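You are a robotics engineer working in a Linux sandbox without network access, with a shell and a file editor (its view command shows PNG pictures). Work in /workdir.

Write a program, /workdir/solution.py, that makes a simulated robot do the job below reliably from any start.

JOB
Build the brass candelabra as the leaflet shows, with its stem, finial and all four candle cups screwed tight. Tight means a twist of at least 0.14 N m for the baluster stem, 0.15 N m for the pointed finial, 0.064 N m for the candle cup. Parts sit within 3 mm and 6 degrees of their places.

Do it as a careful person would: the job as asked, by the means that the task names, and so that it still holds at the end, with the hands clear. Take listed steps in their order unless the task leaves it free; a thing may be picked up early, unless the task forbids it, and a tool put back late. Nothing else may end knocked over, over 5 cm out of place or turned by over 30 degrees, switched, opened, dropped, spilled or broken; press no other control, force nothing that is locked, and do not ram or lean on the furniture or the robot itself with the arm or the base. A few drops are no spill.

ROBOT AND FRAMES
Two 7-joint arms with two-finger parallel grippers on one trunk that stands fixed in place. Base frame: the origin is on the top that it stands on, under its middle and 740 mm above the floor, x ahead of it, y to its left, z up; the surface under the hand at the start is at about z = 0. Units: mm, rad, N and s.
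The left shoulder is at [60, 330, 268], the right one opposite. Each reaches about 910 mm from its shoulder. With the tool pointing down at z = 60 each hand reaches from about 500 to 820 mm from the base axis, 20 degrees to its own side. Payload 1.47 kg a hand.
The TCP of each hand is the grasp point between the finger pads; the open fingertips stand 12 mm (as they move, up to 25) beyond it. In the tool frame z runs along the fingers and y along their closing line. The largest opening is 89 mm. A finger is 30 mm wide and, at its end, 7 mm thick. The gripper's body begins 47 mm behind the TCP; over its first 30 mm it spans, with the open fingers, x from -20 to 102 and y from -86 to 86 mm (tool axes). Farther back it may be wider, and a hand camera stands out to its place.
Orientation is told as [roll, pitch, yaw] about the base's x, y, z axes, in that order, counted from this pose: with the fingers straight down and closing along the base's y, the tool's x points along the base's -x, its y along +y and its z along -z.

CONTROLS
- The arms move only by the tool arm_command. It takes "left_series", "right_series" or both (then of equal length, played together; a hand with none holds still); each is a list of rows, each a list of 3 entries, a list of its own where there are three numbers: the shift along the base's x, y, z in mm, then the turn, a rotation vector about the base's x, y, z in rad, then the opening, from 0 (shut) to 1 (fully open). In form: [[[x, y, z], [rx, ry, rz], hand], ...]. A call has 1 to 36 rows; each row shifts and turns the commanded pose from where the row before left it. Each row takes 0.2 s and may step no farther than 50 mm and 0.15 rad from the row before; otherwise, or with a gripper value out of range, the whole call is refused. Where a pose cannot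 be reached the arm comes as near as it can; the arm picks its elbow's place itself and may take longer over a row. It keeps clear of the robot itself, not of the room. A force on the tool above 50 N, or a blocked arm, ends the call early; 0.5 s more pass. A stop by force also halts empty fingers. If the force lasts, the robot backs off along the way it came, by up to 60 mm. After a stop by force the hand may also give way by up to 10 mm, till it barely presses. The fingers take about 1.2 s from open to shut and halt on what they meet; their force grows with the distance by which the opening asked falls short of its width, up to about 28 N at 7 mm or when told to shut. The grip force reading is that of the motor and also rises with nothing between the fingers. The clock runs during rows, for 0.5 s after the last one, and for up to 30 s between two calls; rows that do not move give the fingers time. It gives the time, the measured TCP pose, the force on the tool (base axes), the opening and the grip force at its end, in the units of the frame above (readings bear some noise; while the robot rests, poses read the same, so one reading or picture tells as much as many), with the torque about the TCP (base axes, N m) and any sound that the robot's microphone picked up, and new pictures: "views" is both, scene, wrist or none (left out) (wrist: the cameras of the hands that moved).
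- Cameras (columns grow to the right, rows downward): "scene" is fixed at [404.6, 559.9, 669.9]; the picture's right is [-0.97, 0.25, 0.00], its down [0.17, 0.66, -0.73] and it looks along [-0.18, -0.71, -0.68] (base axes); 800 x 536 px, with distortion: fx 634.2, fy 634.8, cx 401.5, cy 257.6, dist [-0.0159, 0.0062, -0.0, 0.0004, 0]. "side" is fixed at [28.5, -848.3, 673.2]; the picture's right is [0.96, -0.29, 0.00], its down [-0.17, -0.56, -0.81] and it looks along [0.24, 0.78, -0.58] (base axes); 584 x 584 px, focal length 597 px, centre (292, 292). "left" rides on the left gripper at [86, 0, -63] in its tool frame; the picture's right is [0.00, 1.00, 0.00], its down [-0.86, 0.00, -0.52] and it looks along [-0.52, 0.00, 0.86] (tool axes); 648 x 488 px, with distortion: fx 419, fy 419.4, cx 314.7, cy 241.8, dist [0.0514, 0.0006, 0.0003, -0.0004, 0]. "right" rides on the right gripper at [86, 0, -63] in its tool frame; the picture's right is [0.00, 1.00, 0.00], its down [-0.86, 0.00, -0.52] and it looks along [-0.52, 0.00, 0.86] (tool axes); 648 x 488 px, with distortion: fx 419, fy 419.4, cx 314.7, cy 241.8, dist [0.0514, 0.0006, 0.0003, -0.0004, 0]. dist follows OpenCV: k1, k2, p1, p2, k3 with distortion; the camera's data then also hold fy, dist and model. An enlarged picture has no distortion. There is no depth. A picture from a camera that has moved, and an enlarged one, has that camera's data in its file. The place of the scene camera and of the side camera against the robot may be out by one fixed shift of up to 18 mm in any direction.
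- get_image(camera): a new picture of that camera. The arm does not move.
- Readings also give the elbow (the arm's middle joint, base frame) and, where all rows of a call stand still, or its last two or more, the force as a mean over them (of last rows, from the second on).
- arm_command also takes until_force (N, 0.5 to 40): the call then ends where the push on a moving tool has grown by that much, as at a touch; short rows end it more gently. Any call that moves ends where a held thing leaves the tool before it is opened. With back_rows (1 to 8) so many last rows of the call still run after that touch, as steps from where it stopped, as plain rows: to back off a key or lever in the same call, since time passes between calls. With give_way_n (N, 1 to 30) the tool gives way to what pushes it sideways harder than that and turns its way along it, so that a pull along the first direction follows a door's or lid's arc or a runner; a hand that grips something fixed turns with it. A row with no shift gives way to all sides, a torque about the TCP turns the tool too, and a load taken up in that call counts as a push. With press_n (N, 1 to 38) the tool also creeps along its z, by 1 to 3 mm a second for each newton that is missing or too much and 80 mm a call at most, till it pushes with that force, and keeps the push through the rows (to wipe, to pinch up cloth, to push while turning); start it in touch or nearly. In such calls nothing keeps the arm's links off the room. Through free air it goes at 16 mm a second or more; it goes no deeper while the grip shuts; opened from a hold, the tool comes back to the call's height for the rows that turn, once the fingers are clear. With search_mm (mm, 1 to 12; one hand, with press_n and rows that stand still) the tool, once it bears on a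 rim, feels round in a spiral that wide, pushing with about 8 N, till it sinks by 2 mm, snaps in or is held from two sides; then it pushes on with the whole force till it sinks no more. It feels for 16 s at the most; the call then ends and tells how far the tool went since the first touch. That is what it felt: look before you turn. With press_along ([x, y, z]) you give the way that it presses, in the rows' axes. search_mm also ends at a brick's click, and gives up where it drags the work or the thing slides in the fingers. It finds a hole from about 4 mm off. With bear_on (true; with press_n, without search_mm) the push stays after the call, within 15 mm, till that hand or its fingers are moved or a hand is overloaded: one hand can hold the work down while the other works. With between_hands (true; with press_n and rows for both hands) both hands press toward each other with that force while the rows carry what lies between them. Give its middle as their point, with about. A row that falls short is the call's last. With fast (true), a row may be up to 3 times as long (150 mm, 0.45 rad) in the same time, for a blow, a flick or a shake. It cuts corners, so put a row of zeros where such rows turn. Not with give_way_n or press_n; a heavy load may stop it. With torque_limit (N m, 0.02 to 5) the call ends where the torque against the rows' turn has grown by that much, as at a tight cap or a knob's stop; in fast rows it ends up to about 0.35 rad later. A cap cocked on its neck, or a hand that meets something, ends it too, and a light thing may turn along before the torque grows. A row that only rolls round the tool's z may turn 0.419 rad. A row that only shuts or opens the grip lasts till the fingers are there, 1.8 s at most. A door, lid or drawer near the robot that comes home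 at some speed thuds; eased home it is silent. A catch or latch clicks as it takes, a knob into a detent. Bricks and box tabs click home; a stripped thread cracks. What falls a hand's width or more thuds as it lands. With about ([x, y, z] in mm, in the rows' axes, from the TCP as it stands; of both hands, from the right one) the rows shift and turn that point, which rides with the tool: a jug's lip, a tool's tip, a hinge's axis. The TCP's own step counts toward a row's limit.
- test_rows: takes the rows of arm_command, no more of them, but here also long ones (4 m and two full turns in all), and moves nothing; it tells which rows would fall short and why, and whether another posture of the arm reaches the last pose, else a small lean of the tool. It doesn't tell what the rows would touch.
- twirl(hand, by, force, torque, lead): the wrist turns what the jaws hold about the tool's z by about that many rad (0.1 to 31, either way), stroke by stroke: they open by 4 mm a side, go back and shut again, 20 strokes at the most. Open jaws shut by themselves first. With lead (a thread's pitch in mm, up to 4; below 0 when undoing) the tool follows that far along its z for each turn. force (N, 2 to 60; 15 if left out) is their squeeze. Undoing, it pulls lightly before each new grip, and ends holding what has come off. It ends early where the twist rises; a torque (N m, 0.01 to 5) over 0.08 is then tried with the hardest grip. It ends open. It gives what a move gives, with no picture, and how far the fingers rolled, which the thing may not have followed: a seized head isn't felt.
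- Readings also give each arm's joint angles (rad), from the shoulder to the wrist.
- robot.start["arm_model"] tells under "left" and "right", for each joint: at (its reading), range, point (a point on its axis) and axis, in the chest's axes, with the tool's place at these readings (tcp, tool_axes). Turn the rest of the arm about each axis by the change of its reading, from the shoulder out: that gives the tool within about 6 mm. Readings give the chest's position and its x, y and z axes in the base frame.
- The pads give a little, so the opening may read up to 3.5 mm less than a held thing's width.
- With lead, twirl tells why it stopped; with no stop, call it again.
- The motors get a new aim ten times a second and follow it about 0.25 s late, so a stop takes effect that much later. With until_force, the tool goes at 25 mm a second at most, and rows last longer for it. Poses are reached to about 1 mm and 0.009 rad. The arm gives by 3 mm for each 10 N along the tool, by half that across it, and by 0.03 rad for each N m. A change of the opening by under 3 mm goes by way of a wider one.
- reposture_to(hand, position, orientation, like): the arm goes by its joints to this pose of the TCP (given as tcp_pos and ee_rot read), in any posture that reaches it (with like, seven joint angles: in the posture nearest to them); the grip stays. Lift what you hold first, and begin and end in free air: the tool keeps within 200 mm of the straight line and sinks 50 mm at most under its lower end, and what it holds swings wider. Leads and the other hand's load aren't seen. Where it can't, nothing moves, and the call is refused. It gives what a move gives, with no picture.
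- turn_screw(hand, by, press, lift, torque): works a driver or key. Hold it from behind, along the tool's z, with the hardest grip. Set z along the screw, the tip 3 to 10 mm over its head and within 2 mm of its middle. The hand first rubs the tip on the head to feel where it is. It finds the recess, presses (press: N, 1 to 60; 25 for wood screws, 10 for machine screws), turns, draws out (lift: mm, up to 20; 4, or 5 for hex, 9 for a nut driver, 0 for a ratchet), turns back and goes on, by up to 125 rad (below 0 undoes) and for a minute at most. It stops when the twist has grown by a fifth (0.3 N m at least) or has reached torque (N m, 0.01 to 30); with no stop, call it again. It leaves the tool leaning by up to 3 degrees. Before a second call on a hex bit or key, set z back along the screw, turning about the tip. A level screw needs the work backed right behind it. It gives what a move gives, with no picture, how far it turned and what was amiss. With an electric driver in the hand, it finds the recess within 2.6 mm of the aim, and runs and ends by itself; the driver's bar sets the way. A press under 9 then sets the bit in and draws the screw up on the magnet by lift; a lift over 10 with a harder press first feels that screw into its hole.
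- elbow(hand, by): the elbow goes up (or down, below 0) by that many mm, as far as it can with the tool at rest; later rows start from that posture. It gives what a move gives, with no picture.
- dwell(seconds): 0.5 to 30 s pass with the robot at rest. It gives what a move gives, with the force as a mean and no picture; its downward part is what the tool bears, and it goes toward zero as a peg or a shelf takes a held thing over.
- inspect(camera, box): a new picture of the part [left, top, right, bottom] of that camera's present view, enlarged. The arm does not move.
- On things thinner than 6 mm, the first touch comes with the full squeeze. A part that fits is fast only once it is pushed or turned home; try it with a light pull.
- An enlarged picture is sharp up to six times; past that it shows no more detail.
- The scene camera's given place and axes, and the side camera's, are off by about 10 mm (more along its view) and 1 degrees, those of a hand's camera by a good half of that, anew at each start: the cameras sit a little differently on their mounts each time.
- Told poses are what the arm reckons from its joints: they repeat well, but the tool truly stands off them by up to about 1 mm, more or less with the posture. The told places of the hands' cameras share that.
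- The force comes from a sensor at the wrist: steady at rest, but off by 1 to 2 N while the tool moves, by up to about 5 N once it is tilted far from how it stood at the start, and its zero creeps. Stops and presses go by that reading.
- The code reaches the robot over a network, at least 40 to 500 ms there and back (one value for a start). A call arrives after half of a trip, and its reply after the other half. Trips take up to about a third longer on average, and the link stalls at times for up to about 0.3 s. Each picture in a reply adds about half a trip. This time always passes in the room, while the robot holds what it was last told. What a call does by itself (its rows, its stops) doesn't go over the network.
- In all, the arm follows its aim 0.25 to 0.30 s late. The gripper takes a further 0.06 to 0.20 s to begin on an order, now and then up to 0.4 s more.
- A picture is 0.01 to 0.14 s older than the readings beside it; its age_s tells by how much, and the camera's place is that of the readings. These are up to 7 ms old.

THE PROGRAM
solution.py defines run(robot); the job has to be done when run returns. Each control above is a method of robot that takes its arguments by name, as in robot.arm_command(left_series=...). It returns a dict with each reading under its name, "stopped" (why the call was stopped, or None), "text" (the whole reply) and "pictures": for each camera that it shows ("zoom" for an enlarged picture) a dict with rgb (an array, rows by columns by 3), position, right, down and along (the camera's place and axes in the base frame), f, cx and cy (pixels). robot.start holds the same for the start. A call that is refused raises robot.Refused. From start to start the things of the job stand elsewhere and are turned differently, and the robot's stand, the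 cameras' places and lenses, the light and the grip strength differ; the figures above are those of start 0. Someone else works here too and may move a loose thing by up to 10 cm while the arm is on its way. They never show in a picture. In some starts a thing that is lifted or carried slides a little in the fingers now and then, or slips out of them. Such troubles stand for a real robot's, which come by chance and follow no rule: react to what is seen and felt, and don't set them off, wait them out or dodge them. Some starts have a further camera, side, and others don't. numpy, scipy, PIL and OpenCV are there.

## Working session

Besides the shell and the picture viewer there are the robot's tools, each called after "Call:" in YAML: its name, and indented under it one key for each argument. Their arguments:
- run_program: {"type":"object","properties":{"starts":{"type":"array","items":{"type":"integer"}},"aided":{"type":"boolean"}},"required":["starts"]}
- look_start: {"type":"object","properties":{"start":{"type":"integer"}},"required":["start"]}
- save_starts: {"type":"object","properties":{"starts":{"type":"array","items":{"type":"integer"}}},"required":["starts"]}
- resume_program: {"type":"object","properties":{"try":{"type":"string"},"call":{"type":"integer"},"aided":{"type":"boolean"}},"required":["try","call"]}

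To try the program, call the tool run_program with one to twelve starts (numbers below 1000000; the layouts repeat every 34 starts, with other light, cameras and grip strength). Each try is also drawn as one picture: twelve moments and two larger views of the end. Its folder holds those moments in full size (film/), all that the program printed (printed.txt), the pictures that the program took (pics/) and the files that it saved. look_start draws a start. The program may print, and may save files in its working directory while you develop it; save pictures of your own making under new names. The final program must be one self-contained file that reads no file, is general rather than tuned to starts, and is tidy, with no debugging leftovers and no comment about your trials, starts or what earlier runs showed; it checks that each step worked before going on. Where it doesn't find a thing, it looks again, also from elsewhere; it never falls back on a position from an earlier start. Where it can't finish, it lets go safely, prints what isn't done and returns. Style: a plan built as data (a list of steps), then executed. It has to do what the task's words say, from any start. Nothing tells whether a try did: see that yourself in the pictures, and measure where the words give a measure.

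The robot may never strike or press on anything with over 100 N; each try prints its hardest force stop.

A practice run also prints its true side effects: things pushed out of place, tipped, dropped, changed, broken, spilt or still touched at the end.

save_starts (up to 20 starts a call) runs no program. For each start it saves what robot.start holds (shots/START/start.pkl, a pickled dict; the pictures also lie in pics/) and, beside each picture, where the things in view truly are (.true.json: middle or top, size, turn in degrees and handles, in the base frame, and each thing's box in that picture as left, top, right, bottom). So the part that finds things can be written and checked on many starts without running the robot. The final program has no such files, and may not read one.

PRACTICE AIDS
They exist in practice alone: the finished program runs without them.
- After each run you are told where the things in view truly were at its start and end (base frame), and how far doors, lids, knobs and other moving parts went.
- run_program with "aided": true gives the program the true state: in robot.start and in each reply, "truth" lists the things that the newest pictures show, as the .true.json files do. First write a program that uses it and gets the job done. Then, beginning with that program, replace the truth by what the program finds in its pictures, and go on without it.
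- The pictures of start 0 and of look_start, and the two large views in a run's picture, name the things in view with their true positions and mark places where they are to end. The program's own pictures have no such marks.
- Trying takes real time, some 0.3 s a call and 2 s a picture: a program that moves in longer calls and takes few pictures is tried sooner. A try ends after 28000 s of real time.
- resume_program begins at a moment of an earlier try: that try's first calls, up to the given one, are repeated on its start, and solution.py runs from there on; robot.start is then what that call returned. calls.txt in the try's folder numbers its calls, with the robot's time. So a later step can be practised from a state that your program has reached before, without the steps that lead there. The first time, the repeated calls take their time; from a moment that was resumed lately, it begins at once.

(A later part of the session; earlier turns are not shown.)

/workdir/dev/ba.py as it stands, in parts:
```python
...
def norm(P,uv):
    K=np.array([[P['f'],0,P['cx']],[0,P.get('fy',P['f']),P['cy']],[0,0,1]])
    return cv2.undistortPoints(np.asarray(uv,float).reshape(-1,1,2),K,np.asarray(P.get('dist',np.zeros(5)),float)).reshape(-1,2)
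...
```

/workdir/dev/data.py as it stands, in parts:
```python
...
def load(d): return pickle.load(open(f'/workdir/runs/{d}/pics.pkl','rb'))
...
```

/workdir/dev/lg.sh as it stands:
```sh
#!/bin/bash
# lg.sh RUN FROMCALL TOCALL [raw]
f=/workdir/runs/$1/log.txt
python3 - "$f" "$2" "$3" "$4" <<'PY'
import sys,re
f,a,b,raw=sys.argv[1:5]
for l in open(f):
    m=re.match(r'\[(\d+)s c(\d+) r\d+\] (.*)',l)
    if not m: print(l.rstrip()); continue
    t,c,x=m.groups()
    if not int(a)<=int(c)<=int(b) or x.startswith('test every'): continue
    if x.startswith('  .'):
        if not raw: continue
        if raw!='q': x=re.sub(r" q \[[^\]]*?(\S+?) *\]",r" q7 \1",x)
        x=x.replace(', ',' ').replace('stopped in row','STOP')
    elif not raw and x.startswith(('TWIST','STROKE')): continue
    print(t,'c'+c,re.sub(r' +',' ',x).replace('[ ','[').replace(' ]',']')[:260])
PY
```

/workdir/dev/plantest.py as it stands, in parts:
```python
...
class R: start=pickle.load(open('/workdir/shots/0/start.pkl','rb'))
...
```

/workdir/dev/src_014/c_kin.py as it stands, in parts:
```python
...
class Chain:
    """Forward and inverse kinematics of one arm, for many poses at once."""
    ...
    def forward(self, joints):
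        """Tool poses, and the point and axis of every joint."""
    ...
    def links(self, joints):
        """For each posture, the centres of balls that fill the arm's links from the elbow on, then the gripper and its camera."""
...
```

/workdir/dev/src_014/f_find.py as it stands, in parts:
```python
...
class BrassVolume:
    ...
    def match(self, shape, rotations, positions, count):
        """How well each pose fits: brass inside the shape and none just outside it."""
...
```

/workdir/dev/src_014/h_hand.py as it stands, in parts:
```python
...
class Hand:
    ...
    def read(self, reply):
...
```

```bash
cd /workdir && dev/lg.sh 017_start78 368 538 | cut -c1-200
```

```text
648 c368 FIT 26 arm at [243.2 298.55 139.54] moved [0.33 0.11 -0.86] [-1.28 0.48 0.06] support 0.42
648 c368 FIT 27 arm at [243.18 298.44 139.77] moved [0.33 0.06 -9.21] [-1.4 0.5 0.06] support 0.42
648 c368 FIT 28 arm at [243.84 300.15 156.17] moved [1.74 1.62 -1.44] [-1.12 2.02 0.03] support 0.11
648 c368 SEAT arm [0.14 -0.53 0.06] 1.4 0.42
648 c368 STEP ('mount', 'arm', 2)
650 c369 PICK arm [285. 477. 35.] tilt 1 pinch 0 cost 8.3 fetch l[260. 484. 53.] lean 1 c1.1 bring l[229. 251. 186.] lean 0 c2.2
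667 c377 FIT 29 arm at [248.79 488.9 6.9] moved [-0.22 0.23 0.44] [-0.53 -0.08 -0.47] support 0.41
678 c382 BRING l[229. 251. 186.] lean 0 c2.2
684 c387 HOLD 30 arm at [232.98 262.03 211.66] moved [0.08 0.24 -0.71] [-0.18 -0.6 -0.17] support 0.35
688 c392 FIT 31 hub at [237.62 280.81 138.61] moved [0.01 -0.07 0.12] [-0. -0. 0.22] support 0.38
695 c396 SINK 16.0 [0. 0.1 1.4] [0.53 0.61]
697 c397 SINK 16.0 [-0.6 0.1 1.7] [0.63 0.51]
701 c400 SINK 15.8 [-0.4 0. 1.2] [0.02 -0.53]
703 c401 SINK 15.8 [-0.6 0. 1.6] [0.12 -0.63]
708 c404 SINK 16.0 [-0.2 -0.2 1.3] [0.11 0.11]
709 c405 SINK 15.9 [-0.2 0.1 1.5] [0.41 -0.09]
714 c408 SINK 15.8 [-0.4 -0.1 1.2] [-0. 0.11]
715 c409 SINK 15.8 [-0.5 0. 1.6] [0.2 -0.09]
720 c412 SINK 11.6 [0.6 -0.6 0.5] [-0.32 -1.08]
722 c413 SINK 11.1 [-0.1 0.2 1.2] [-0.12 -1.18]
724 c414 SINK 10.0 [0.5 -0.1 0.2] [-0.02 -0.98]
726 c415 SINK 9.8 [-0.2 0.1 1.2] [0.08 -1.08]
731 c418 SINK 15.8 [-0.2 0.3 1.5] [-0.03 0.43]
732 c419 SINK 15.8 [-0.2 -0.1 1.5] [-0.03 0.43]
734 c421 HOLD 32 arm at [232.66 263.98 212.54] moved [0.27 -0.17 1.68] [0.07 3.28 0.03] support 0.31
743 c426 FIT 33 hub at [237.04 280.83 138.67] moved [-0.57 0.02 0.07] [-0. 0. -0.45] support 0.36
750 c430 SINK 15.8 [-0.5 0.2 1.5] [0.14 -0.48]
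752 c431 SINK 15.7 [-0.5 0.1 1.9] [-0.16 0.32]
756 c434 SINK 15.7 [-0.3 0.2 1.3] [0.03 -0.62]
758 c435 SINK 15.7 [-0.2 0.5 1.4] [0.03 -0.62]
762 c438 SINK 15.9 [-0.1 0. 1.6] [0.92 -0.58]
764 c439 SINK 15.8 [-0.3 -0.1 1.7] [0.92 -0.68]
769 c442 SINK 15.7 [-0.1 0.2 1.7] [0.1 0.02]
770 c443 SINK 15.7 [-0.4 -0.1 1.8] [0.3 -0.08]
775 c446 SINK 15.7 [-0.4 0. 1.7] [0.18 0.34]
777 c447 SINK 10.3 [0.1 -0.6 0.3] [-0.12 -0.66]
779 c448 SINK 9.8 [0.3 -0.4 0.] [-0.12 -0.66]
781 c449 SINK 9.3 [0.3 -0.3 0.3] [-0.02 -0.66]
786 c452 SINK 16.4 [-0.3 -0.1 1.2] [0.38 0.25]
788 c453 SINK 16.4 [-0.4 0.3 1.5] [0.68 0.15]
792 c456 SINK 16.4 [-0.1 -0.2 1.4] [0.79 -0.38]
794 c457 SINK 16.4 [-0.4 -0.2 1.6] [0.69 0.12]
798 c460 SINK 16.0 [-0.8 0. 1.4] [-0.64 -0.27]
800 c461 SINK 16.0 [-0.6 0.2 1.7] [-0.54 -0.37]
805 c464 SINK 16.0 [0.1 0.8 1.9] [0.12 0.32]
806 c465 SINK 15.9 [0.3 1.3 2.2] [-0.08 -0.08]
811 c468 SINK 16.0 [-0.1 0. 1.2] [0.65 -0.16]
813 c469 SINK 16.0 [-0.3 0.2 1.4] [0.95 -0.36]
817 c472 SINK 15.7 [-0.5 -0.1 1.6] [1.02 -0.61]
819 c473 SINK 15.7 [-0.8 0. 1.6] [0.32 -0.51]
824 c476 SINK 13.4 [-0.7 -0.2 -1.] [-0.12 -0.81]
826 c477 SINK 11.4 [0.8 -1. -1.2] [0.08 -0.61]
828 c478 SINK 11.1 [0.2 -0.1 0.7] [0.28 -0.71]
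829 c479 SINK 10.9 [0. 0.2 1.3] [0.28 -0.71]
834 c482 SINK 15.5 [-0.4 0.2 1.] [0.28 0.6]
836 c483 SINK 15.5 [-0.6 0.3 1.6] [0.28 0.5]
840 c486 SINK 16.4 [-0.5 0.4 1.4] [-0.36 -0.15]
842 c487 SINK 16.4 [-0.8 0.3 1.6] [-0.06 -0.25]
847 c490 SINK 16.1 [-0.2 0. 1.3] [0.82 -0.05]
848 c491 SINK 16.1 [-0.3 0. 1.5] [0.62 -0.35]
850 c493 HOLD 34 arm at [230.83 263.99 212.14] moved [0.23 -0.1 0.06] [-0.02 0.52 0.06] support 0.29
850 c493 SETBACK mount ('arm', 2) the arm does not go on
850 c493 BRING l[427. 223. 47.] lean 0 c3.0
860 c498 HOLD 35 arm at [419.63 233.78 55.69] moved [0.27 -0.12 -0.07] [0.05 1.3 -0.04] support 0.33
873 c503 PICK arm [440. 200. 29.] tilt 0 pinch 0 cost 2.2 fetch l[427. 223. 47.] lean 0 c0.0 bring l[228. 251. 186.] lean 0 c2.2
881 c511 FIT 36 arm at [420.17 233.48 0.08] moved [-0.37 0.49 -0.2] [-0.63 -0.42 0.19] support 0.45
892 c516 BRING l[228. 251. 186.] lean 0 c2.2
898 c521 HOLD 37 arm at [232.13 262.5 211.32] moved [0.14 0.04 0.38] [-0.12 -0.26 0.19] support 0.36
902 c526 FIT 38 hub at [236.2 280.84 138.54] moved [-0.84 0.01 -0.13] [-0. -0. -0.94] support 0.39
910 c530 SINK 15.8 [-0.6 -0.6 1.] [0.21 -0.49]
913 c531 SINK 0.6 [-0.3 0.1 1.5] [0.11 -0.49]
920 c538 FIT 39 arm at [230.59 263.07 139.45] moved [-0.03 -0.42 -1.15] [1.48 -0.56 0.04] support 0.43
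920 c538 FIT 40 arm at [230.67 263.17 139.66] moved [0.05 -0.32 -9.46] [1.5 -0.56 0.04] support 0.43
920 c538 FIT 41 arm at [230.78 261.52 153.61] moved [0.03 -1.19 -3.03] [0.18 0.05 -0.64] support 0.11
920 c538 SEAT arm [0.22 0.32 -0.09] 1.6 0.43
920 c538 STEP ('mount', 'arm', 3)
```

```bash
cd /workdir && for r in 017_start85 017_start101 017_start68 017_start62; do echo == $r; grep -n "SETBACK" runs/$r/log.txt | cut -c1-150; done; c=$(grep "does not go on" runs/017_start85/log.txt | sed 's/.* c\([0-9]*\) r.*/\1/'); dev/lg.sh 017_start85 $((c-135)) $((c+45)) | cut -c1-160 | awk '/SINK/{printf "%s ", $4; next} {print}'
```

```text
== 017_start85
72:[168s c95 r368] SETBACK stand_foot () the foot has slipped out of the fingers
659:[1008s c610 r2018] SETBACK mount ('arm', 3) the arm does not go on
== 017_start101
651:[977s c598 r1972] SETBACK mount ('pan', 2) the hand met something on its way to the pan
705:[1058s c644 r2137] SETBACK mount ('pan', 3) the left hand did not get there (stopped in row 2 (left hand): the arm was blocked (arm near the other
== 017_start68
778:[1128s c683 r2214] SETBACK mount ('pan', 4) the pan cannot be fitted as it is held
== 017_start62
674:[1045s c611 r2091] SETBACK mount ('pan', 3) the pan has slipped out of the fingers
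739:[1207s c704 r2421] SETBACK mount ('pan', 3) the pan has slipped out of the fingers
1.6 814 c484 FIT 33 arm at [353.7 44.55 138.88] moved [-0.11 -0.27 -1.08] [1.39 -0.01 0.06] support 0.36
814 c484 FIT 34 arm at [353.75 44.58 139.18] moved [-0.05 -0.26 -9.32] [1.44 0.03 0.05] support 0.35
814 c484 FIT 35 arm at [353.6 43.45 155.78] moved [-0.11 -1.52 -1.38] [1.73 0.48 -0.15] support 0.09
814 c484 SEAT arm [-0.14 0.42 -0.15] 1.4 0.36
814 c484 STEP ('mount', 'arm', 3)
816 c485 PICK arm [352. 324. 29.] tilt 0 pinch 0 cost 1.5 fetch l[377. 321. 47.] lean 0 c0.2 bring l[359. 94. 185.] lean 0 c1.3
828 c494 FIT 36 arm at [389.87 319.26 0.22] moved [0.49 -0.17 -0.06] [0.59 0.16 -0.45] support 0.44
839 c499 BRING l[359. 94. 185.] lean 0 c1.4
845 c504 HOLD 37 arm at [357.06 81.87 210.59] moved [0.23 0.01 1.65] [-0.17 1.93 -0.63] support 0.29
853 c509 FIT 38 hub at [357.02 63.38 138.81] moved [1.06 0.37 0.77] [0. 0. 89.72] support 0.41
17.1 15.5 16.2 16.1 10.7 10.7 9.6 9.2 17.3 17.4 17.3 17.3 17.5 17.5 897 c538 HOLD 39 arm at [358.18 81.18 211.55] moved [0.2 0.03 1.79] [-0.01 2.11 -0.03] support 0.26
905 c543 FIT 40 hub at [356.56 64.63 138.97] moved [-0.46 1.25 0.16] [0. -0. 90.94] support 0.42
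15.5 15.7 16.2 16.4 10.9 10.7 9.8 9.6 17.1 17.1 17.4 17.3 17.3 17.3 17.5 17.4 16.0 15.2 11.2 10.4 10.3 9.2 17.0 17.0 17.0 17.0 17.3 17.2 17.3 17.3 17.4 17.4 17.3 17.3 1008 c610 HOLD 41 arm at [358.22 82.16 211.84] moved [0.27 0.09 1.7] [-0.2 2.17 -0.5] support 0.27
1008 c610 SETBACK mount ('arm', 3) the arm does not go on
1008 c610 BRING l[507. 478. 47.] lean 0 c2.9
1018 c615 HOLD 42 arm at [500.03 465.02 55.1] moved [0.29 -0.01 2.05] [-0.23 2.26 -0.14] support 0.4
1027 c620 PICK arm [500. 360. 8.] tilt 82 pinch 3 cost 1.3 fetch l[517. 312. 26.] lean 0 c0.0 bring l[359. 43. 304.] lean 82 c1.3
1037 c628 FIT 43 arm at [519.02 315.9 3.68] moved [-0.15 -0.22 0.35] [0.3 0.66 0.24] support 0.45
1048 c633 BRING l[359. 43. 305.] lean 82 c1.3
1056 c638 HOLD 44 arm at [342.68 27.2 329.84] moved [1.82 -0.02 0.7] [0.66 0.05 -0.39] support 0.5
1057 c639 PICK arm [369. 0. 335.] tilt 0 pinch 0 cost 1.4 fetch r[351. 19. 352.] lean 0 c0.0 bring r[360. 96. 186.] lean 0 c1.3
1067 c647 FIT 45 arm at [342.47 26.62 303.91] moved [-0.28 -0.56 -1.88] [-0.24 -0.06 -0.23] support 0.44
1081 c654 BRING r[360. 95. 186.] lean 0 c1.4
```

```bash
cd /workdir && dev/lg.sh 017_start85 509 530 r | sed 's/left joints allow.*\]//' | cut -c1-250; ls runs/017_start85/fits | sed -n 70,84p
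```

```text
853 c509 FIT 38 hub at [357.02 63.38 138.81] moved [1.06 0.37 0.77] [0. 0. 89.72] support 0.41
855 c510  . l [360.8 94.1 217.7] [0. 0.01 1.45] F [-0.6 -0.5 -1.0] T [0.06 -0.08 0.01] g 11.8 q7 -1.04 
857 c511  . l [360.5 94.0 205.3] [0. -0. 1.45] F [-0.2 -0.1 -0.5] T [0.0 -0.03 0.02] g 11.8 q7 -1.04 
858 c512  . l [360.4 94.0 205.1] [-0.01 -0. 1.46] F [-0.2 -0.6 -0.6] T [0.07 -0.02 0.02] g 11.8 q7 -1.02 
860 c513  . l [361.1 94.0 202.9] [-0.01 -0. 1.46] F [-0.4 0.0 0.1] T [0.05 -0.02 0.01] g 11.8 q7 -1.02  STOP 5 (left hand): the force on the tool changed by as much as was asked; the commanded pose now lies 
860 c513 SINK 17.1 [-0.2 0.6 0.7] [0.45 -0.32]
862 c514  . l [360.7 95.2 201.3] [-0. -0.01 1.46] F [-0.8 0.6 -0.1] T [0.01 -0.03 0.0] g 11.8 q7 -1.03  STOP 5 (left hand): the force on the tool changed by as much as was asked; the commanded pose now lies 
862 c514 SINK 15.5 [-0.6 1.2 0.5] [0.05 0.88]
863 c515  . l [361.9 94.1 205.9] [0. 0.01 1.46] F [-0.4 -0.1 -1.1] T [0.0 -0.05 0.02] g 11.8 q7 -1.04 
864 c516  . l [361.7 95.3 205.3] [-0.01 -0. 1.45] F [-0.5 -0.1 -0.8] T [0.0 -0.06 0.01] g 11.8 q7 -1.04 
866 c517  . l [361.3 94.8 202.0] [-0. -0. 1.45] F [-1.2 -0.1 0.0] T [0.04 0.0 0.0] g 11.8 q7 -1.04  STOP 6 (left hand): the force on the tool changed by as much as was asked; the commanded pose now lies on t
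866 c517 SINK 16.2 [-0.7 0. 0.8] [-0.47 0.04]
867 c518  . l [361.2 94.8 201.9] [-0. -0. 1.45] F [-1.1 0.3 0.4] T [0.0 0.01 0.01] g 11.8 q7 -1.04  STOP 4 (left hand): the force on the tool changed by as much as was asked; the commanded pose now lies on t
867 c518 SINK 16.1 [-0.6 0.4 1.2] [-0.57 0.04]
869 c519  . l [361.3 95.1 205.3] [0. 0. 1.46] F [-0.5 -0.1 -0.8] T [-0.01 -0.07 0.01] g 11.8 q7 -1.03 
870 c520  . l [359.6 96.3 205.0] [-0.01 -0. 1.45] F [-0.6 -0.6 -1.1] T [0.06 -0.09 0.01] g 11.8 q7 -1.04 
873 c521  . l [360.5 95.6 196.5] [-0.01 -0. 1.45] F [0.6 -1.4 -1.7] T [0.02 -0.11 0.04] g 11.8 q7 -1.04  STOP 10 (left hand): the force on the tool changed by as much as was asked; the commanded pose now lie
873 c521 SINK 10.7 [1.2 -0.8 -0.6] [-0.07 0.08]
874 c522  . l [360.6 95.6 196.5] [-0. -0. 1.45] F [-0.6 -0.1 -0.1] T [0.03 -0.05 0.02] g 11.8 q7 -1.04  STOP 5 (left hand): the force on the tool changed by as much as was asked; the commanded pose now lies 
874 c522 SINK 10.7 [0. 0.5 1.] [0.03 0.08]
876 c523  . l [361.0 95.4 195.4] [-0.01 -0. 1.45] F [-0.4 -0.9 0.3] T [0.06 -0.06 0.02] g 11.8 q7 -1.04  STOP 6 (left hand): the force on the tool changed by as much as was asked; the commanded pose now lies
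876 c523 SINK 9.6 [0.2 -0.3 1.4] [0.43 -0.12]
878 c524  . l [360.9 95.4 195.0] [-0.01 -0. 1.45] F [-0.3 -1.1 0.5] T [0.06 -0.09 0.03] g 11.8 q7 -1.04  STOP 6 (left hand): the force on the tool changed by as much as was asked; the commanded pose now lies
878 c524 SINK 9.2 [0.3 -0.5 1.6] [0.33 -0.12]
879 c525  . l [359.2 95.4 205.6] [0. 0. 1.46] F [-0.2 -0.1 -1.1] T [0.01 -0.01 0.01] g 11.8 q7 -1.03 
881 c526  . l [359.2 94.4 205.1] [0. 0. 1.45] F [-0.5 -0.2 -0.8] T [0.01 -0.06 0.01] g 11.8 q7 -1.04 
882 c527  . l [359.4 94.0 203.1] [0. 0. 1.45] F [-0.2 0.1 0.5] T [-0.01 -0.01 0.02] g 11.8 q7 -1.04  STOP 5 (left hand): the force on the tool changed by as much as was asked; the commanded pose now lies on 
882 c527 SINK 17.3 [0.3 0.3 1.3] [-0.09 -0.62]
884 c528  . l [359.8 93.8 203.2] [0. 0. 1.45] F [-0.5 0.5 0.8] T [0.01 -0.02 0.02] g 11.8 q7 -1.04  STOP 5 (left hand): the force on the tool changed by as much as was asked; the commanded pose now lies on t
884 c528 SINK 17.4 [0. 0.7 1.6] [0.31 -0.82]
885 c529  . l [359.9 94.4 205.3] [0. 0. 1.46] F [-0.1 -0.2 -0.9] T [0.0 -0.01 0.02] g 11.8 q7 -1.03 
887 c530  . l [359.8 92.9 204.9] [-0.01 -0.01 1.45] F [-0.2 0.1 -0.8] T [-0.04 -0.01 0.02] g 11.8 q7 -1.03 
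035_fit_arm.jpg
036.pkl
036_fit_arm.jpg
037.pkl
037_hold_arm.jpg
038.pkl
038_fit_hub.jpg
039.pkl
039_hold_arm.jpg
040.pkl
040_fit_hub.jpg
041.pkl
041_hold_arm.jpg
042.pkl
042_hold_arm.jpg
```

```bash
cd /workdir && cat > dev/armstat.py <<'E'
import re,glob,sys,pickle,numpy as np
from scipy.spatial.transform import Rotation as R
for f in sorted(glob.glob('/workdir/runs/01[4-9]*/log.txt')+glob.glob('/workdir/runs/02*/log.txt')):
    out=[]; cur=None
    for l in open(f):
        m=re.search(r'HOLD (\d+) arm',l)
        if m:
            d=pickle.load(open(f.replace('log.txt','fits/%03d.pkl'%int(m.group(1))),'rb'))
            w=np.degrees(R.from_matrix(d['guess'][:3,:3].T@d['seen'][:3,:3]).as_rotvec())
            cur=[w,[]]; out.append(cur)
        elif re.search(r'HOLD|STEP|PICK',l): cur=None
        m=re.search(r'SINK (\S+)',l)
        if m and cur: cur[1].append(float(m.group(1)))
    print(f.split('/')[-2],' | '.join(f"{w[0]:.1f},{w[1]:.1f},{w[2]:.1f}:"+(','.join(f'{x:.0f}' for x in s) if len(s)<7 else f'{len(s)}x min{min(s):.0f}') for w,s in out if s))
E
python3 dev/armstat.py
```

```text
014_start140 -0.3,-0.4,0.0:0 | -0.1,-0.2,-0.3:15,-0 | 0.5,0.3,0.4:-1 | 0.6,-1.6,-0.1:0
014_start144 -0.3,-0.1,0.8:1 | -0.0,0.0,0.1:0 | 0.3,-1.5,0.1:-0 | 0.1,-1.2,0.4:16,0
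014_start145 0.1,0.3,0.2:16,1 | 0.3,0.0,0.3:-0 | 0.4,2.5,-0.0:13,-1 | 0.5,0.2,0.4:1
014_start146 0.2,3.1,0.5:24x min12 | -0.2,2.0,-0.5:42x min7 | 0.1,1.2,-0.5:-0 | 0.2,0.6,-0.3:1 | -0.0,1.1,-0.2:15,15,16,16,15,1 | -0.1,0.4,-0.3:-1
014_start157 -0.4,-0.6,0.8:16,1 | -0.3,-1.3,-0.2:1 | -0.6,-0.7,-0.1:0 | 0.2,0.5,0.2:24x min8 | -0.4,-2.1,0.9:12x min17 | -0.3,-1.2,0.8:56x min7 | 0.5,1.8,0.2:12x min0
014_start159 0.0,-0.5,0.4:17,1 | -0.1,-0.5,-0.3:8x min2 | -0.0,-1.4,0.3:-0 | 0.0,-0.0,-0.0:14,-0
015_start157 -0.5,-1.8,0.1:3,2,1 | -0.3,-0.6,-0.5:0
016_start157 0.4,-0.0,0.0:14,-1 | 0.3,-1.0,0.3:11x min1 | 0.0,-1.7,0.2:0 | -0.2,-0.1,-0.1:-1 | 0.2,-1.2,0.5:0 | 0.0,-1.1,-0.1:15,0 | -0.2,-1.2,0.4:-0 | 0.6,-0.8,-0.1:-1 | -0.4,-1.4,-0.3:15,-0 | 0.1,-1.4,-0.1:0
017_start101 -0.3,-0.1,0.0:16,1 | -0.0,1.2,0.1:16,1 | 0.1,-0.8,-0.2:1 | 0.6,-0.1,-1.5:14,-0
017_start62 -0.4,-0.9,0.0:17,1 | -0.1,-1.0,0.0:17,17,17,1 | -0.4,-0.7,-0.4:16,2 | -0.2,-0.6,-0.3:8x min1
017_start68 0.5,-0.2,0.0:16,1 | -0.2,0.7,-1.1:0 | 0.0,0.2,-1.2:-0 | 0.3,-0.4,0.4:1
017_start75 0.0,-0.4,0.1:16,0 | 0.3,-0.5,0.0:0 | -0.0,-0.8,0.1:1 | -0.0,-1.2,-0.3:-1
017_start78 -0.2,-0.5,-0.1:1 | 0.2,-0.6,0.2:14x min10 | -0.1,3.3,-0.0:34x min9 | 0.1,-0.3,-0.2:16,1 | -0.1,0.8,0.1:16x min9 | -0.2,4.7,1.3:10x min2 | 0.1,-0.2,0.4:16,1
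017_start85 0.4,-0.6,-0.3:1 | 0.1,-0.2,0.1:2 | 0.2,1.9,0.6:14x min9 | 0.0,2.1,0.0:34x min9 | 0.1,1.7,0.5:20x min5 | 0.0,-0.0,0.5:16x min2 | -0.4,-0.6,0.0:0
```

```bash
cd /workdir && dev/lg.sh 017_start101 585 650 r | sed 's/\(left\|right\) joints allow.*\]//' | grep -v "^.*FIT 5[0-9] pan" | cut -c1-235 | sed -n '1,22p;58,75p'; echo; dev/lg.sh 017_start68 660 725 | cut -c1-200
```

```text
956 c585  . l [49.1 689.5 559.5] [0. -0. -1.54] F [-0.1 -0.3 -0.4] T [0.05 -0.02 -0.01] g 60.7 q7 0.01
960 c586  . r [242.2 -302.8 329.8] [0. 0.79 -0.45] F [-1.1 0.0 -0.2] T [0.0 -0.1 -0.07] g 17.0 q7 -2.83
962 c588  . r [240.8 -302.8 127.1] [-0.01 0.79 -0.45] F [-1.1 0.2 -0.1] T [-0.01 -0.09 -0.05] g 61.0 q7 -2.94 
964 c590  . r [241.0 -302.9 127.1] [-0.79 0.01 -2.01] F [-1.2 0.2 -0.4] T [0.0 -0.1 -0.05] g 61.0 q7 -1.39 
966 c592  . r [240.9 -302.4 127.1] [-0.01 0.78 -0.45] F [-1.1 0.2 -0.2] T [-0.02 -0.1 -0.06] g 61.0 q7 -2.93 
971 c594  . r [181.0 -274.0 61.2] [-0.01 0.78 -0.45] F [-1.0 0.1 -0.2] T [-0.01 -0.08 -0.06] g 61.0 q7 -2.96 
973 c595  . r [171.2 -269.4 50.3] [0. 0.79 -0.45] F [-1.0 0.2 0.1] T [-0.02 -0.11 -0.05] g 61.0 q7 -2.97 right hand out of reach approached as far as the arm can: row 4 (row 4: the arm would meet the robot's body; short by 6.0 mm and 0
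974 c596  . r [171.4 -269.4 50.4] [0.01 0.79 -0.45] F [-0.9 0.1 -0.2] T [-0.01 -0.07 -0.04] g 61.0 q7 -2.97 right hand out of reach approached as far as the arm can: row 1 (row 1: the arm would meet the robot's body; short by 4.0 mm an
976 c597  . r [171.4 -269.4 50.4] [0.01 0.79 -0.45] F [-1.0 0.2 0.0] T [-0.02 -0.1 -0.06] g 61.0 q7 -2.97 
977 c598  . r [171.4 -269.4 50.4] [0.01 0.79 -0.45] F [-1.0 0.0 0.0] T [0.0 -0.11 -0.08] g 61.0 q7 -2.97 right hand out of reach approached as far as the arm can: row 1 (row 1: the arm would meet the robot's body; short by 4.0 mm and 0
977 c598 SETBACK mount ('pan', 2) the hand met something on its way to the pan
980 c599  . r [241.1 -302.8 330.4] [0. 0.78 -0.45] F [-1.3 0.3 -0.1] T [-0.04 -0.13 -0.04] g 61.0 q7 -2.81 
980 c599 PICK pan [252. -305. 20.] tilt 0 pinch 0 cost 2.2 fetch l[252. -305. 40.] lean 0 c2.5 bring l[333. -35. 208.] lean 0 c0.0
984 c600  . r [49.3 -689.8 560.3] [-0. -0. 1.54] F [-1.3 0.1 0.0] T [-0.01 -0.18 -0.03] g 61.0 q7 0.02
989 c601  . l [220.5 -204.4 330.4] [0. -0. -0.45] F [0.1 0.1 -0.4] T [0.0 0.02 -0.02] g 60.7 q7 -2.29
989 c602 test left hand would fall short: row 2, 3, 4, 5, 6, 7, 8 (row 2: the arm would meet the other arm; short by 36.0 mm and 0.0 rad; another posture of the arm reaches the last pose)
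989 c602 PICK pan [252. -305. 20.] tilt 0 pinch 0 cost 2.6 fetch l[252. -305. 40.] lean 0 c2.5 bring l[333. -35. 208.] lean 0 c0.0
994 c603  . l [228.8 -228.8 330.2] [-0. -0. 2.69] F [0.4 0.0 -0.3] T [0.03 0.05 -0.03] g 60.7 q7 0.81
994 c604 test left hand would fall short: row 2, 3, 4, 5, 6, 7 (row 2: the arm would meet the other arm; short by 43.0 mm and 0.0 rad; another posture of the arm reaches the last pose)
994 c604 PICK pan [252. -305. 20.] tilt 0 pinch 0 cost 2.8 fetch r[256. -306. 39.] lean 15 c1.4 bring r[330. -38. 207.] lean 15 c0.3
1001 c605  . l [49.4 689.0 560.3] [0. 0. -1.54] F [-0.1 0.2 -0.7] T [-0.01 -0.02 -0.02] g 60.7 q7 0.01
1005 c606  . r [288.8 -311.9 329.5] [0. 0.26 -0.18] F [-0.8 -0.1 -0.2] T [0.01 -0.12 -0.03] g 61.0 q7 -2.24
1058 c644  . l [199.3 -227.9 310.0] [-0.01 -0.53 -3.04] F [0.5 0.1 -4.1] T [0.0 0.28 -0.02] g 60.7 q7 1.22  stops so far: 1 STOP 2 (left hand): the arm was blocked (arm near the other arm); the commanded pose 
1058 c644 SETBACK mount ('pan', 3) the left hand did not get there (stopped in row 2 (left hand): the arm was blocked (arm near the other arm); the commanded pose is now the measured one)
1059 c645  . l [197.2 -221.0 334.6] [-0. -0.52 -3.05] F [0.1 0.1 -0.4] T [0.02 0.04 -0.02] g 60.7 q7 1.23  stops so far: 1
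1060 c646  . l [197.2 -220.8 330.7] [-0.01 -0.52 -3.04] F [0.0 0.0 0.3] T [0.02 -0.02 -0.01] g 60.7 q7 1.23  stops so far: 1
1060 c646 PICK pan [176. -333. 20.] tilt 0 pinch 0 cost 5.1 fetch l[184. -332. 38.] lean 30 c0.3 bring l[166. -113. 205.] lean 30 c1.3
1062 c647  . l [197.2 -220.9 330.5] [0. -0.52 -3.05] F [0.3 0.1 0.0] T [0.01 0.05 -0.02] g 60.7 q7 1.23 stops so far: 1
1062 c648 test left hand would fall short: row 2, 3, 4, 5, 6, 7, 8 (row 2: the arm would meet the other arm; short by 42.0 mm and 0.0 rad; another posture of the arm reaches the last pose)
1062 c648 PICK pan [176. -333. 20.] tilt 0 pinch 0 cost 5.4 fetch r[184. -334. 38.] lean 30 c0.9 bring r[217. 22. 206.] lean 30 c1.3
1067 c649  . l [49.2 689.2 559.8] [-0. 0. -1.54] F [0.1 0.0 0.0] T [0.02 0.02 -0.01] g 60.7 q7 0.01 stops so far: 1
1069 c650  . r [248.2 -344.8 329.5] [-0. -0.52 2.98] F [-1.2 0.5 -0.4] T [-0.06 -0.12 0.0] g 60.7 q7 0.05 stops so far: 1

1096 c665 FIT 67 pan at [157.61 -319.73 16.26] moved [-0.72 -0.01 0.86] [0.01 0.03 -1.29] support 0.46
1108 c670 BRING l[323. -78. 207.] lean 45 c1.5
1110 c672 refused it found no way there; nothing moved
1120 c678 HOLD 68 pan at [323.09 -67.9 248.69] moved [-2.15 0.11 1.52] [0.1 -28.37 -0.4] support 0.43
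1128 c683 FIT 69 arm at [274.07 -11.11 139.51] moved [0.34 0.01 -0.73] [-0.26 0.1 1.49] support 0.16
1128 c683 SETBACK mount ('pan', 4) the pan cannot be fitted as it is held
1128 c683 BRING l[440. 333. 37.] lean 44 c11.4
1130 c685 refused it found no way there; nothing moved
1142 c691 HOLD 70 pan at [440.28 322.15 65.76] moved [-0.14 -0.08 -0.08] [0.13 -0.03 0.] support 0.49
1151 c696 PICK pan [440. 320. 15.] tilt 29 pinch 0 cost 0.8 fetch l[440. 318. 34.] lean 0 c0.0 bring l[324. -72. 206.] lean 29 c0.8
1159 c704 FIT 71 pan at [440.29 323.4 5.23] moved [0.06 2.52 -4.55] [-14.87 0.03 -1.39] support 0.24
1171 c709 BRING l[331. -66. 207.] lean 29 c0.8
1178 c714 HOLD 72 pan at [321.85 -63.88 246.03] moved [-1.59 -0.16 4.74] [0.5 14.58 -0.96] support 0.4
1187 c719 FIT 73 arm at [273.93 -11.46 139.93] moved [-0.39 -0.57 0.44] [-0.1 0.05 -0.57] support 0.24
1195 c723 SINK -0.7 [-0.5 0.8 1.9] [0.39 -0.04]
```

```bash
cd /workdir && grep -h "other arm" runs/017*/log.txt | cut -c1-200; dev/lg.sh 017_start101 636 644 q | cut -c1-200; cat > dev/t101.py <<'E'
__name__='x'
exec(open('/workdir/dev/plantest.py').read())
import re,glob
C={s:Chain(R.start,{'l':'left','r':'right'}[s]) for s in 'lr'}
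rows=[]
for f in sorted(glob.glob('/workdir/runs/017*/log.txt')):
    Q={}
    for l in open(f):
        m=re.match(r'\[\d+s c(\d+) r\d+\]   \. ([lr]) .* q \[([^\]]*)\](.*)',l)
        if not m: continue
        c,s,q,rest=m.groups(); Q[s]=np.array(q.split(),float)
        if len(Q)==2:
            o='l' if s=='r' else 'r'
            A=C[s].links(Q[s][None])[0]; _,pts,_=C[o].forward(Q[o][None]); B=np.r_[np.linspace(pts[0,1],C[o].links(Q[o][None])[0][0],8),C[o].links(Q[o][None])[0]]
            d=np.linalg.norm(A[:,None]-B[None],axis=2); i,j=np.unravel_index(d.argmin(),d.shape)
            if abs(abs(Q[o][0])-1.6)<0.2: rows.append((d.min(),f[-20:-8],c,s,i,j,A[i].round(),B[j].round(),'other' in rest))
rows.sort(key=lambda r:r[0])
seen=set()
for r in rows:
    k=(r[1],int(r[2])//4)
    if k in seen and not r[-1]: continue
    seen.add(k); print(*r)
    if len(seen)>14: break
print([r for r in rows if r[-1]])
E
python3 dev/t101.py
```

```text
[944s c582 r1910] test left hand would fall short: row 12, 13 (row 12: the arm would meet the other arm; short by 8.0 mm and 0.052 rad; no clear posture reaches the last pose from here)
[948s c584 r1920] test left hand would fall short: row 1, 2, 3, 4, 5, 6, 7 (row 1: the arm would meet the other arm; short by 21.0 mm and 0.0 rad; another posture of the arm reaches the last pose)
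[989s c602 r1995] test left hand would fall short: row 2, 3, 4, 5, 6, 7, 8 (row 2: the arm would meet the other arm; short by 36.0 mm and 0.0 rad; another posture of the arm reaches the last pose)
[994s c604 r2006] test left hand would fall short: row 2, 3, 4, 5, 6, 7 (row 2: the arm would meet the other arm; short by 43.0 mm and 0.0 rad; another posture of the arm reaches the last pose)
[1058s c644 r2137]   . l [199.3, -227.9, 310.0] [-0.01 -0.53 -3.04] F [0.5, 0.1, -4.1] T [0.0, 0.28, -0.02] g 60.7 q [1.09 0.49 0.05 1.2  0.47 1.64 1.22] left joints allow a turn about the tool's z of
[1058s c644 r2137] SETBACK mount ('pan', 3) the left hand did not get there (stopped in row 2 (left hand): the arm was blocked (arm near the other arm); the commanded pose is now the measured one)
[1062s c648 r2144] test left hand would fall short: row 2, 3, 4, 5, 6, 7, 8 (row 2: the arm would meet the other arm; short by 42.0 mm and 0.0 rad; another posture of the arm reaches the last pose)
[552s c309 r1103] test right hand would fall short: row 6, 7 (row 6: the arm would meet the other arm; short by 11.0 mm and 0.052 rad; no clear posture reaches the last pose from here; it does with th
[555s c314 r1108] test right hand would fall short: row 15, 16, 17 (row 15: the arm would meet the other arm; short by 9.0 mm and 0.105 rad; no clear posture reaches the last pose from here; it does w
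[1432s c837 r2886] test right hand would fall short: row 9, 10, 11, 12 (row 9: the arm would meet the other arm; short by 0.0 mm and 0.052 rad; no clear posture reaches the last pose from here; it doe
[1448s c849 r2929] test right hand would fall short: row 10, 11, 12 (row 10: the arm would meet the other arm; short by 0.0 mm and 0.122 rad; no clear posture reaches the last pose from here; it does 
[1828s c1072 r3926] test right hand would fall short: row 10, 11, 12 (row 10: the arm would meet the other arm; short by 0.0 mm and 0.122 rad; no clear posture reaches the last pose from here; it does
[1869s c1097 r4040]   . r [220.0, 182.0, 233.5] [ 0.   -0.   -1.43] F [-0.6, 0.1, 0.6] T [0.02, -0.07, -0.02] g 37.6 q [ 0.99  0.23  0.31  1.75 -0.08  1.17 -0.39] right hand out of reach, approached a
[1878s c1102 r4063]   . r [219.5, 182.5, 232.0] [ 0.   -0.   -1.44] F [-0.6, 0.0, 0.4] T [0.04, -0.07, -0.03] g 38.4 q [ 0.92  0.24  0.39  1.75 -0.1   1.17 -0.36] right hand out of reach, approached a
[1888s c1107 r4089]   . r [219.2, 182.1, 232.0] [ 0.01  0.   -1.43] F [-0.3, -0.1, 0.5] T [0.04, -0.02, -0.02] g 37.6 q [ 0.86  0.24  0.46  1.76 -0.12  1.17 -0.36] right hand out of reach, approached 
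[1898s c1112 r4119]   . r [218.8, 182.3, 231.7] [ 0.01  0.   -1.44] F [-0.2, 0.0, 0.1] T [0.04, -0.02, -0.03] g 37.6 q [ 0.82  0.25  0.5   1.76 -0.13  1.17 -0.34] right hand out of reach, approached a
[1907s c1117 r4145]   . r [218.7, 182.2, 233.5] [ 0.    0.   -1.44] F [-0.1, 0.1, 0.4] T [0.02, 0.0, -0.03] g 38.0 q [ 0.79  0.25  0.53  1.76 -0.14  1.17 -0.34] right hand out of reach, approached as 
[1915s c1122 r4170]   . r [218.9, 182.2, 233.0] [ 0.    0.   -1.44] F [-0.2, -0.2, 0.3] T [0.05, 0.0, -0.03] g 38.0 q [ 0.78  0.25  0.55  1.76 -0.14  1.17 -0.33] right hand out of reach, approached as
[733s c431 r1405] test right hand would fall short: row 1, 2, 3, 4, 5, 6, 7 (row 1: the arm would meet the other arm; short by 32.0 mm and 0.0 rad; another posture of the arm reaches the last pose)
[1083s c657 r2113] test left hand would fall short: row 2, 3, 4, 5, 6, 7, 8 (row 2: the arm would meet the other arm; short by 32.0 mm and 0.0 rad; another posture of the arm reaches the last pose)
[436s c242 r807] test left hand would fall short: row 9 (row 9: the arm would meet the other arm; short by 11.0 mm and 0.07 rad; no clear posture reaches the last pose from here; it does with the tool
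[771s c431 r1457] test right hand would fall short: row 1, 2, 3, 4, 5, 6, 7 (row 1: the arm would meet the other arm; short by 21.0 mm and 0.0 rad; another posture of the arm reaches the last pose)
[779s c433 r1474] test right hand would fall short: row 3, 4, 5, 6, 7 (row 3: the arm would meet the other arm; short by 9.0 mm and 0.0 rad; another posture of the arm reaches the last pose)
[1050s c590 r2002] test left hand would fall short: row 5 (row 5: the arm would meet the other arm; short by 18.0 mm and 0.035 rad; no clear posture reaches the last pose from here; it does with the t
[1108s c629 r2118] test left hand would fall short: row 3, 4, 5, 6, 7, 8, 9, 10, 11, 12 (row 3: the arm would meet the other arm; short by 0.0 mm and 0.087 rad; another posture of the arm reaches the 
[1108s c630 r2119] test left hand would fall short: row 3, 4, 5, 6, 7 (row 3: the arm would meet the other arm; short by 0.0 mm and 0.087 rad; no clear posture reaches the last pose from here; it does
[1165s c667 r2245] test left hand would fall short: row 17 (row 17: the arm would meet the other arm; short by 13.0 mm and 0.105 rad; no clear posture reaches the last pose from here)
[1240s c741 r2614] test right hand would fall short: row 3, 4, 5, 6, 7, 8, 9, 10, 11, 12 (row 3: the arm would meet the other arm; short by 0.0 mm and 0.122 rad; another posture of the arm reaches the
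[1240s c742 r2614] test right hand would fall short: row 3, 4, 5, 6, 7 (row 3: the arm would meet the other arm; short by 0.0 mm and 0.105 rad; no clear posture reaches the last pose from here; it doe
[1260s c754 r2652] test right hand would fall short: row 3, 4, 5, 6, 7, 8, 9, 10, 11, 12 (row 3: the arm would meet the other arm; short by 0.0 mm and 0.122 rad; another posture of the arm reaches the
[1260s c755 r2653] test right hand would fall short: row 3, 4, 5, 6, 7 (row 3: the arm would meet the other arm; short by 0.0 mm and 0.122 rad; no clear posture reaches the last pose from here; it doe
[1291s c777 r2718] test right hand would fall short: row 2, 3, 4 (row 2: the arm would meet the other arm; short by 25.0 mm and 0.0 rad; another posture of the arm reaches the last pose)
[1294s c782 r2742] test right hand would fall short: row 2, 3, 4, 5, 6, 7, 8, 9, 10, 11, 12 (row 2: the arm would meet the other arm; short by 0.0 mm and 0.07 rad; no clear posture reaches the last po
[1315s c794 r2785] test right hand would fall short: row 2, 3, 4, 5, 6, 7, 8, 9, 10, 11, 12 (row 2: the arm would meet the other arm; short by 0.0 mm and 0.122 rad; no clear posture reaches the last p
[1449s c884 r3006] test left hand would fall short: row 19 (row 19: the arm would meet the other arm; short by 8.0 mm and 0.087 rad; no clear posture reaches the last pose from here; it does with the 
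[1452s c889 r3011] test left hand would fall short: row 6 (row 6: the arm would meet the other arm; short by 27.0 mm and 0.052 rad; no clear posture reaches the last pose from here; it does with the t
[1757s c1069 r3793] test left hand would fall short: row 1, 2, 3, 4, 5, 6, 7 (row 1: the arm would meet the other arm; short by 20.0 mm and 0.0 rad; another posture of the arm reaches the last pose)
[1759s c1071 r3800] test left hand would fall short: row 2, 3, 4, 5, 6, 7 (row 2: the arm would meet the other arm; short by 40.0 mm and 0.0 rad; another posture of the arm reaches the last pose)
[1766s c1075 r3811] test left hand would fall short: row 2, 3, 4, 5, 6, 7, 8, 9, 10, 11, 12 (row 2: the arm would meet the other arm; short by 0.0 mm and 0.122 rad; no clear posture reaches the last p
[1766s c1076 r3812] test left hand would fall short: row 2, 3, 4, 5, 6, 7 (row 2: the arm would meet the other arm; short by 0.0 mm and 0.105 rad; no clear posture reaches the last pose from here; it 
[1766s c1077 r3813] test left hand would fall short: row 2, 3, 4, 5, 6, 7 (row 2: the arm would meet the other arm; short by 0.0 mm and 0.122 rad; no clear posture reaches the last pose from here; it 
[1767s c1078 r3814]   . l [157.1, -238.4, 132.3] [-0.   -0.26 -2.92] F [-0.6, 0.3, -0.4] T [-0.05, -0.06, 0.04] g 41.4 q [1.28 0.46 0.04 1.72 0.29 0.99 1.38] left hand out of reach, approached as far 
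[1768s c1079 r3816]   . l [157.2, -238.4, 132.4] [-0.   -0.26 -2.92] F [-0.5, 0.0, -0.1] T [-0.01, -0.04, 0.03] g 41.4 q [1.28 0.46 0.04 1.72 0.29 0.99 1.38] left hand out of reach, approached as far 
1046 c636  . r [331.4 -37.8 274.2] [-0.26 0.01 2.49] F [-1.2 0.3 -0.1] T [-0.07 -0.16 -0.07] g 60.7 q [0.43 -0.49 0.33 2.43 0.24 0.94 1.28] right joints allow a turn about the tool's z of: [2.443 -5.4
1047 c638  . r [331.1 -38.4 274.2] [-0. 0.26 -2.24] F [-1.1 0.0 0.0] T [-0.02 -0.15 -0.04] g 60.7 q [0.75 -0.47 0.05 2.43 0.07 0.92 -0.14] right joints allow a turn about the tool's z of: [4.014 -3.84
1047 c639 FIT 63 pan at [333.93 -34.44 183.36] moved [0.53 -0.26 -0.14] [-0.35 1.1 -0.26] support 0.48
1047 c639 FIT 64 pan at [333.94 -34.45 183.43] moved [0.55 -0.27 -6.07] [-0.35 1.06 -0.26] support 0.48
1047 c639 FIT 65 pan at [334.19 -33.8 184.14] moved [0.73 0.39 -11.35] [-0.44 0.24 -0.16] support 0.3
1047 c639 SEAT pan [0.45 -0.3 -0.07] 1.1 0.48
1047 c639 STEP ('mount', 'pan', 3)
1049 c640  . r [330.1 -38.1 329.9] [-0. 0.26 -2.24] F [-1.5 0.0 -0.3] T [-0.01 -0.22 -0.07] g 60.7 q [0.74 -0.48 0.05 2.29 0.06 1.08 -0.13] right joints allow a turn about the tool's z of: [4.014 -3.8
1049 c640 PICK pan [176. -333. 20.] tilt 0 pinch 0 cost 5.1 fetch l[184. -332. 38.] lean 30 c0.3 bring l[166. -113. 205.] lean 30 c1.3
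1053 c641  . r [48.9 -690.2 560.3] [-0. 0. 1.54] F [-1.3 0.2 -0.2] T [-0.04 -0.18 -0.02] g 60.7 q [-1.45 -0.08 -0.13 1.11 -0.01 2.11 0.01]
1057 c642  . l [195.5 -221.3 330.5] [-0. -0.52 -3.05] F [0.5 0.1 0.2] T [0.01 0.07 -0.02] g 60.7 q [1.09 0.46 0.04 1.19 0.47 1.67 1.23]
1058 c644  . l [199.3 -227.9 310.0] [-0.01 -0.53 -3.04] F [0.5 0.1 -4.1] T [0.0 0.28 -0.02] g 60.7 q [1.09 0.49 0.05 1.2 0.47 1.64 1.22] left joints allow a turn about the tool's z of: [4.887 -1.92] s
1058 c644 SETBACK mount ('pan', 3) the left hand did not get there (stopped in row 2 (left hand): the arm was blocked (arm near the other arm); the commanded pose is now the measured one)
135.46583534662653 /017_start75 255 l 11 0 [ 153. -275.  186.] [  60. -330.  268.] False
136.23484499887442 /017_start75 771 l 11 0 [  54. -195.  249.] [  60. -330.  268.] False
139.06297388289252 /017_start68 430 r 11 3 [146. 235. 413.] [ 59. 342. 395.] False
140.97858439293697 /017_start68 670 l 11 0 [ 170. -319.  180.] [  60. -330.  268.] False
143.39981310168164 /017_start78 751 r 11 0 [124. 203. 286.] [ 60. 330. 268.] False
143.39981310168164 /017_start78 752 r 11 0 [124. 203. 286.] [ 60. 330. 268.] False
146.70476700553544 /017_start75 251 l 11 0 [ 168. -264.  193.] [  60. -330.  268.] False
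147.10340062730597 /017_start62 346 l 11 0 [ 134. -204.  255.] [  60. -330.  268.] False
148.35097274730037 /017_start78 1529 l 11 0 [ 154. -217.  253.] [  60. -330.  268.] False
150.3313541273705 /017_start78 746 r 11 2 [117. 200. 351.] [ 60. 339. 353.] False
150.89605646828034 /017_start78 759 r 11 2 [123. 202. 359.] [ 60. 339. 353.] False
153.7243447296472 /017_start78 739 r 11 2 [123. 199. 356.] [ 60. 339. 353.] False
154.0903887343709 /017_start78 761 r 11 3 [121. 203. 410.] [ 59. 343. 395.] False
154.4015146103437 /017_start78 1525 l 11 0 [ 160. -213.  252.] [  60. -330.  268.] False
155.4135519433164 /017_start62 321 r 11 0 [152. 204. 267.] [ 60. 330. 268.] False
[(np.float64(160.50847608790525), '/017_start85', '1078', 'l', np.int64(10), np.int64(0), array([ 185., -233.,  239.]), array([  60., -330.,  268.]), True), (np.float64(160.50847608790525), '/017_start85', '1079', 'l', np.int64(10), np.int64(0), array([ 185., -233.,  239.]), array([  60., -330.,  268.]), True), (np.float64(160.56739258490688), '/017_start62', '1107', 'r', np.int64(11), np.int64(1), array([205., 267., 311.]), array([ 60., 334., 310.]), True), (np.float64(161.21006512665778), '/017_start62', '1122', 'r', np.int64(11), np.int64(1), array([206., 267., 311.]), array([ 60., 334., 310.]), True), (np.float64(162.7686024298524), '/017_start62', '1097', 'r', np.int64(11), np.int64(1), array([208., 268., 314.]), array([ 60., 334., 310.]), True), (np.float64(162.96879604100226), '/017_start62', '1102', 'r', np.int64(11), np.int64(1), array([209., 269., 312.]), array([ 60., 334., 310.]), True), (np.float64(164.1872549519116), '/017_start62', '1112', 'r', np.int64(11), np.int64(1), array([209., 266., 308.]), array([ 60., 334., 310.]), True), (np.float64(165.94665264586584), '/017_start62', '1117', 'r',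 np.int64(11), np.int64(1), array([211., 266., 310.]), array([ 60., 334., 310.]), True), (np.float64(226.21663575683795), '017_start101', '644', 'l', np.int64(10), np.int64(3), array([ 252., -226.,  407.]), array([  59., -343.,  395.]), True)]
```

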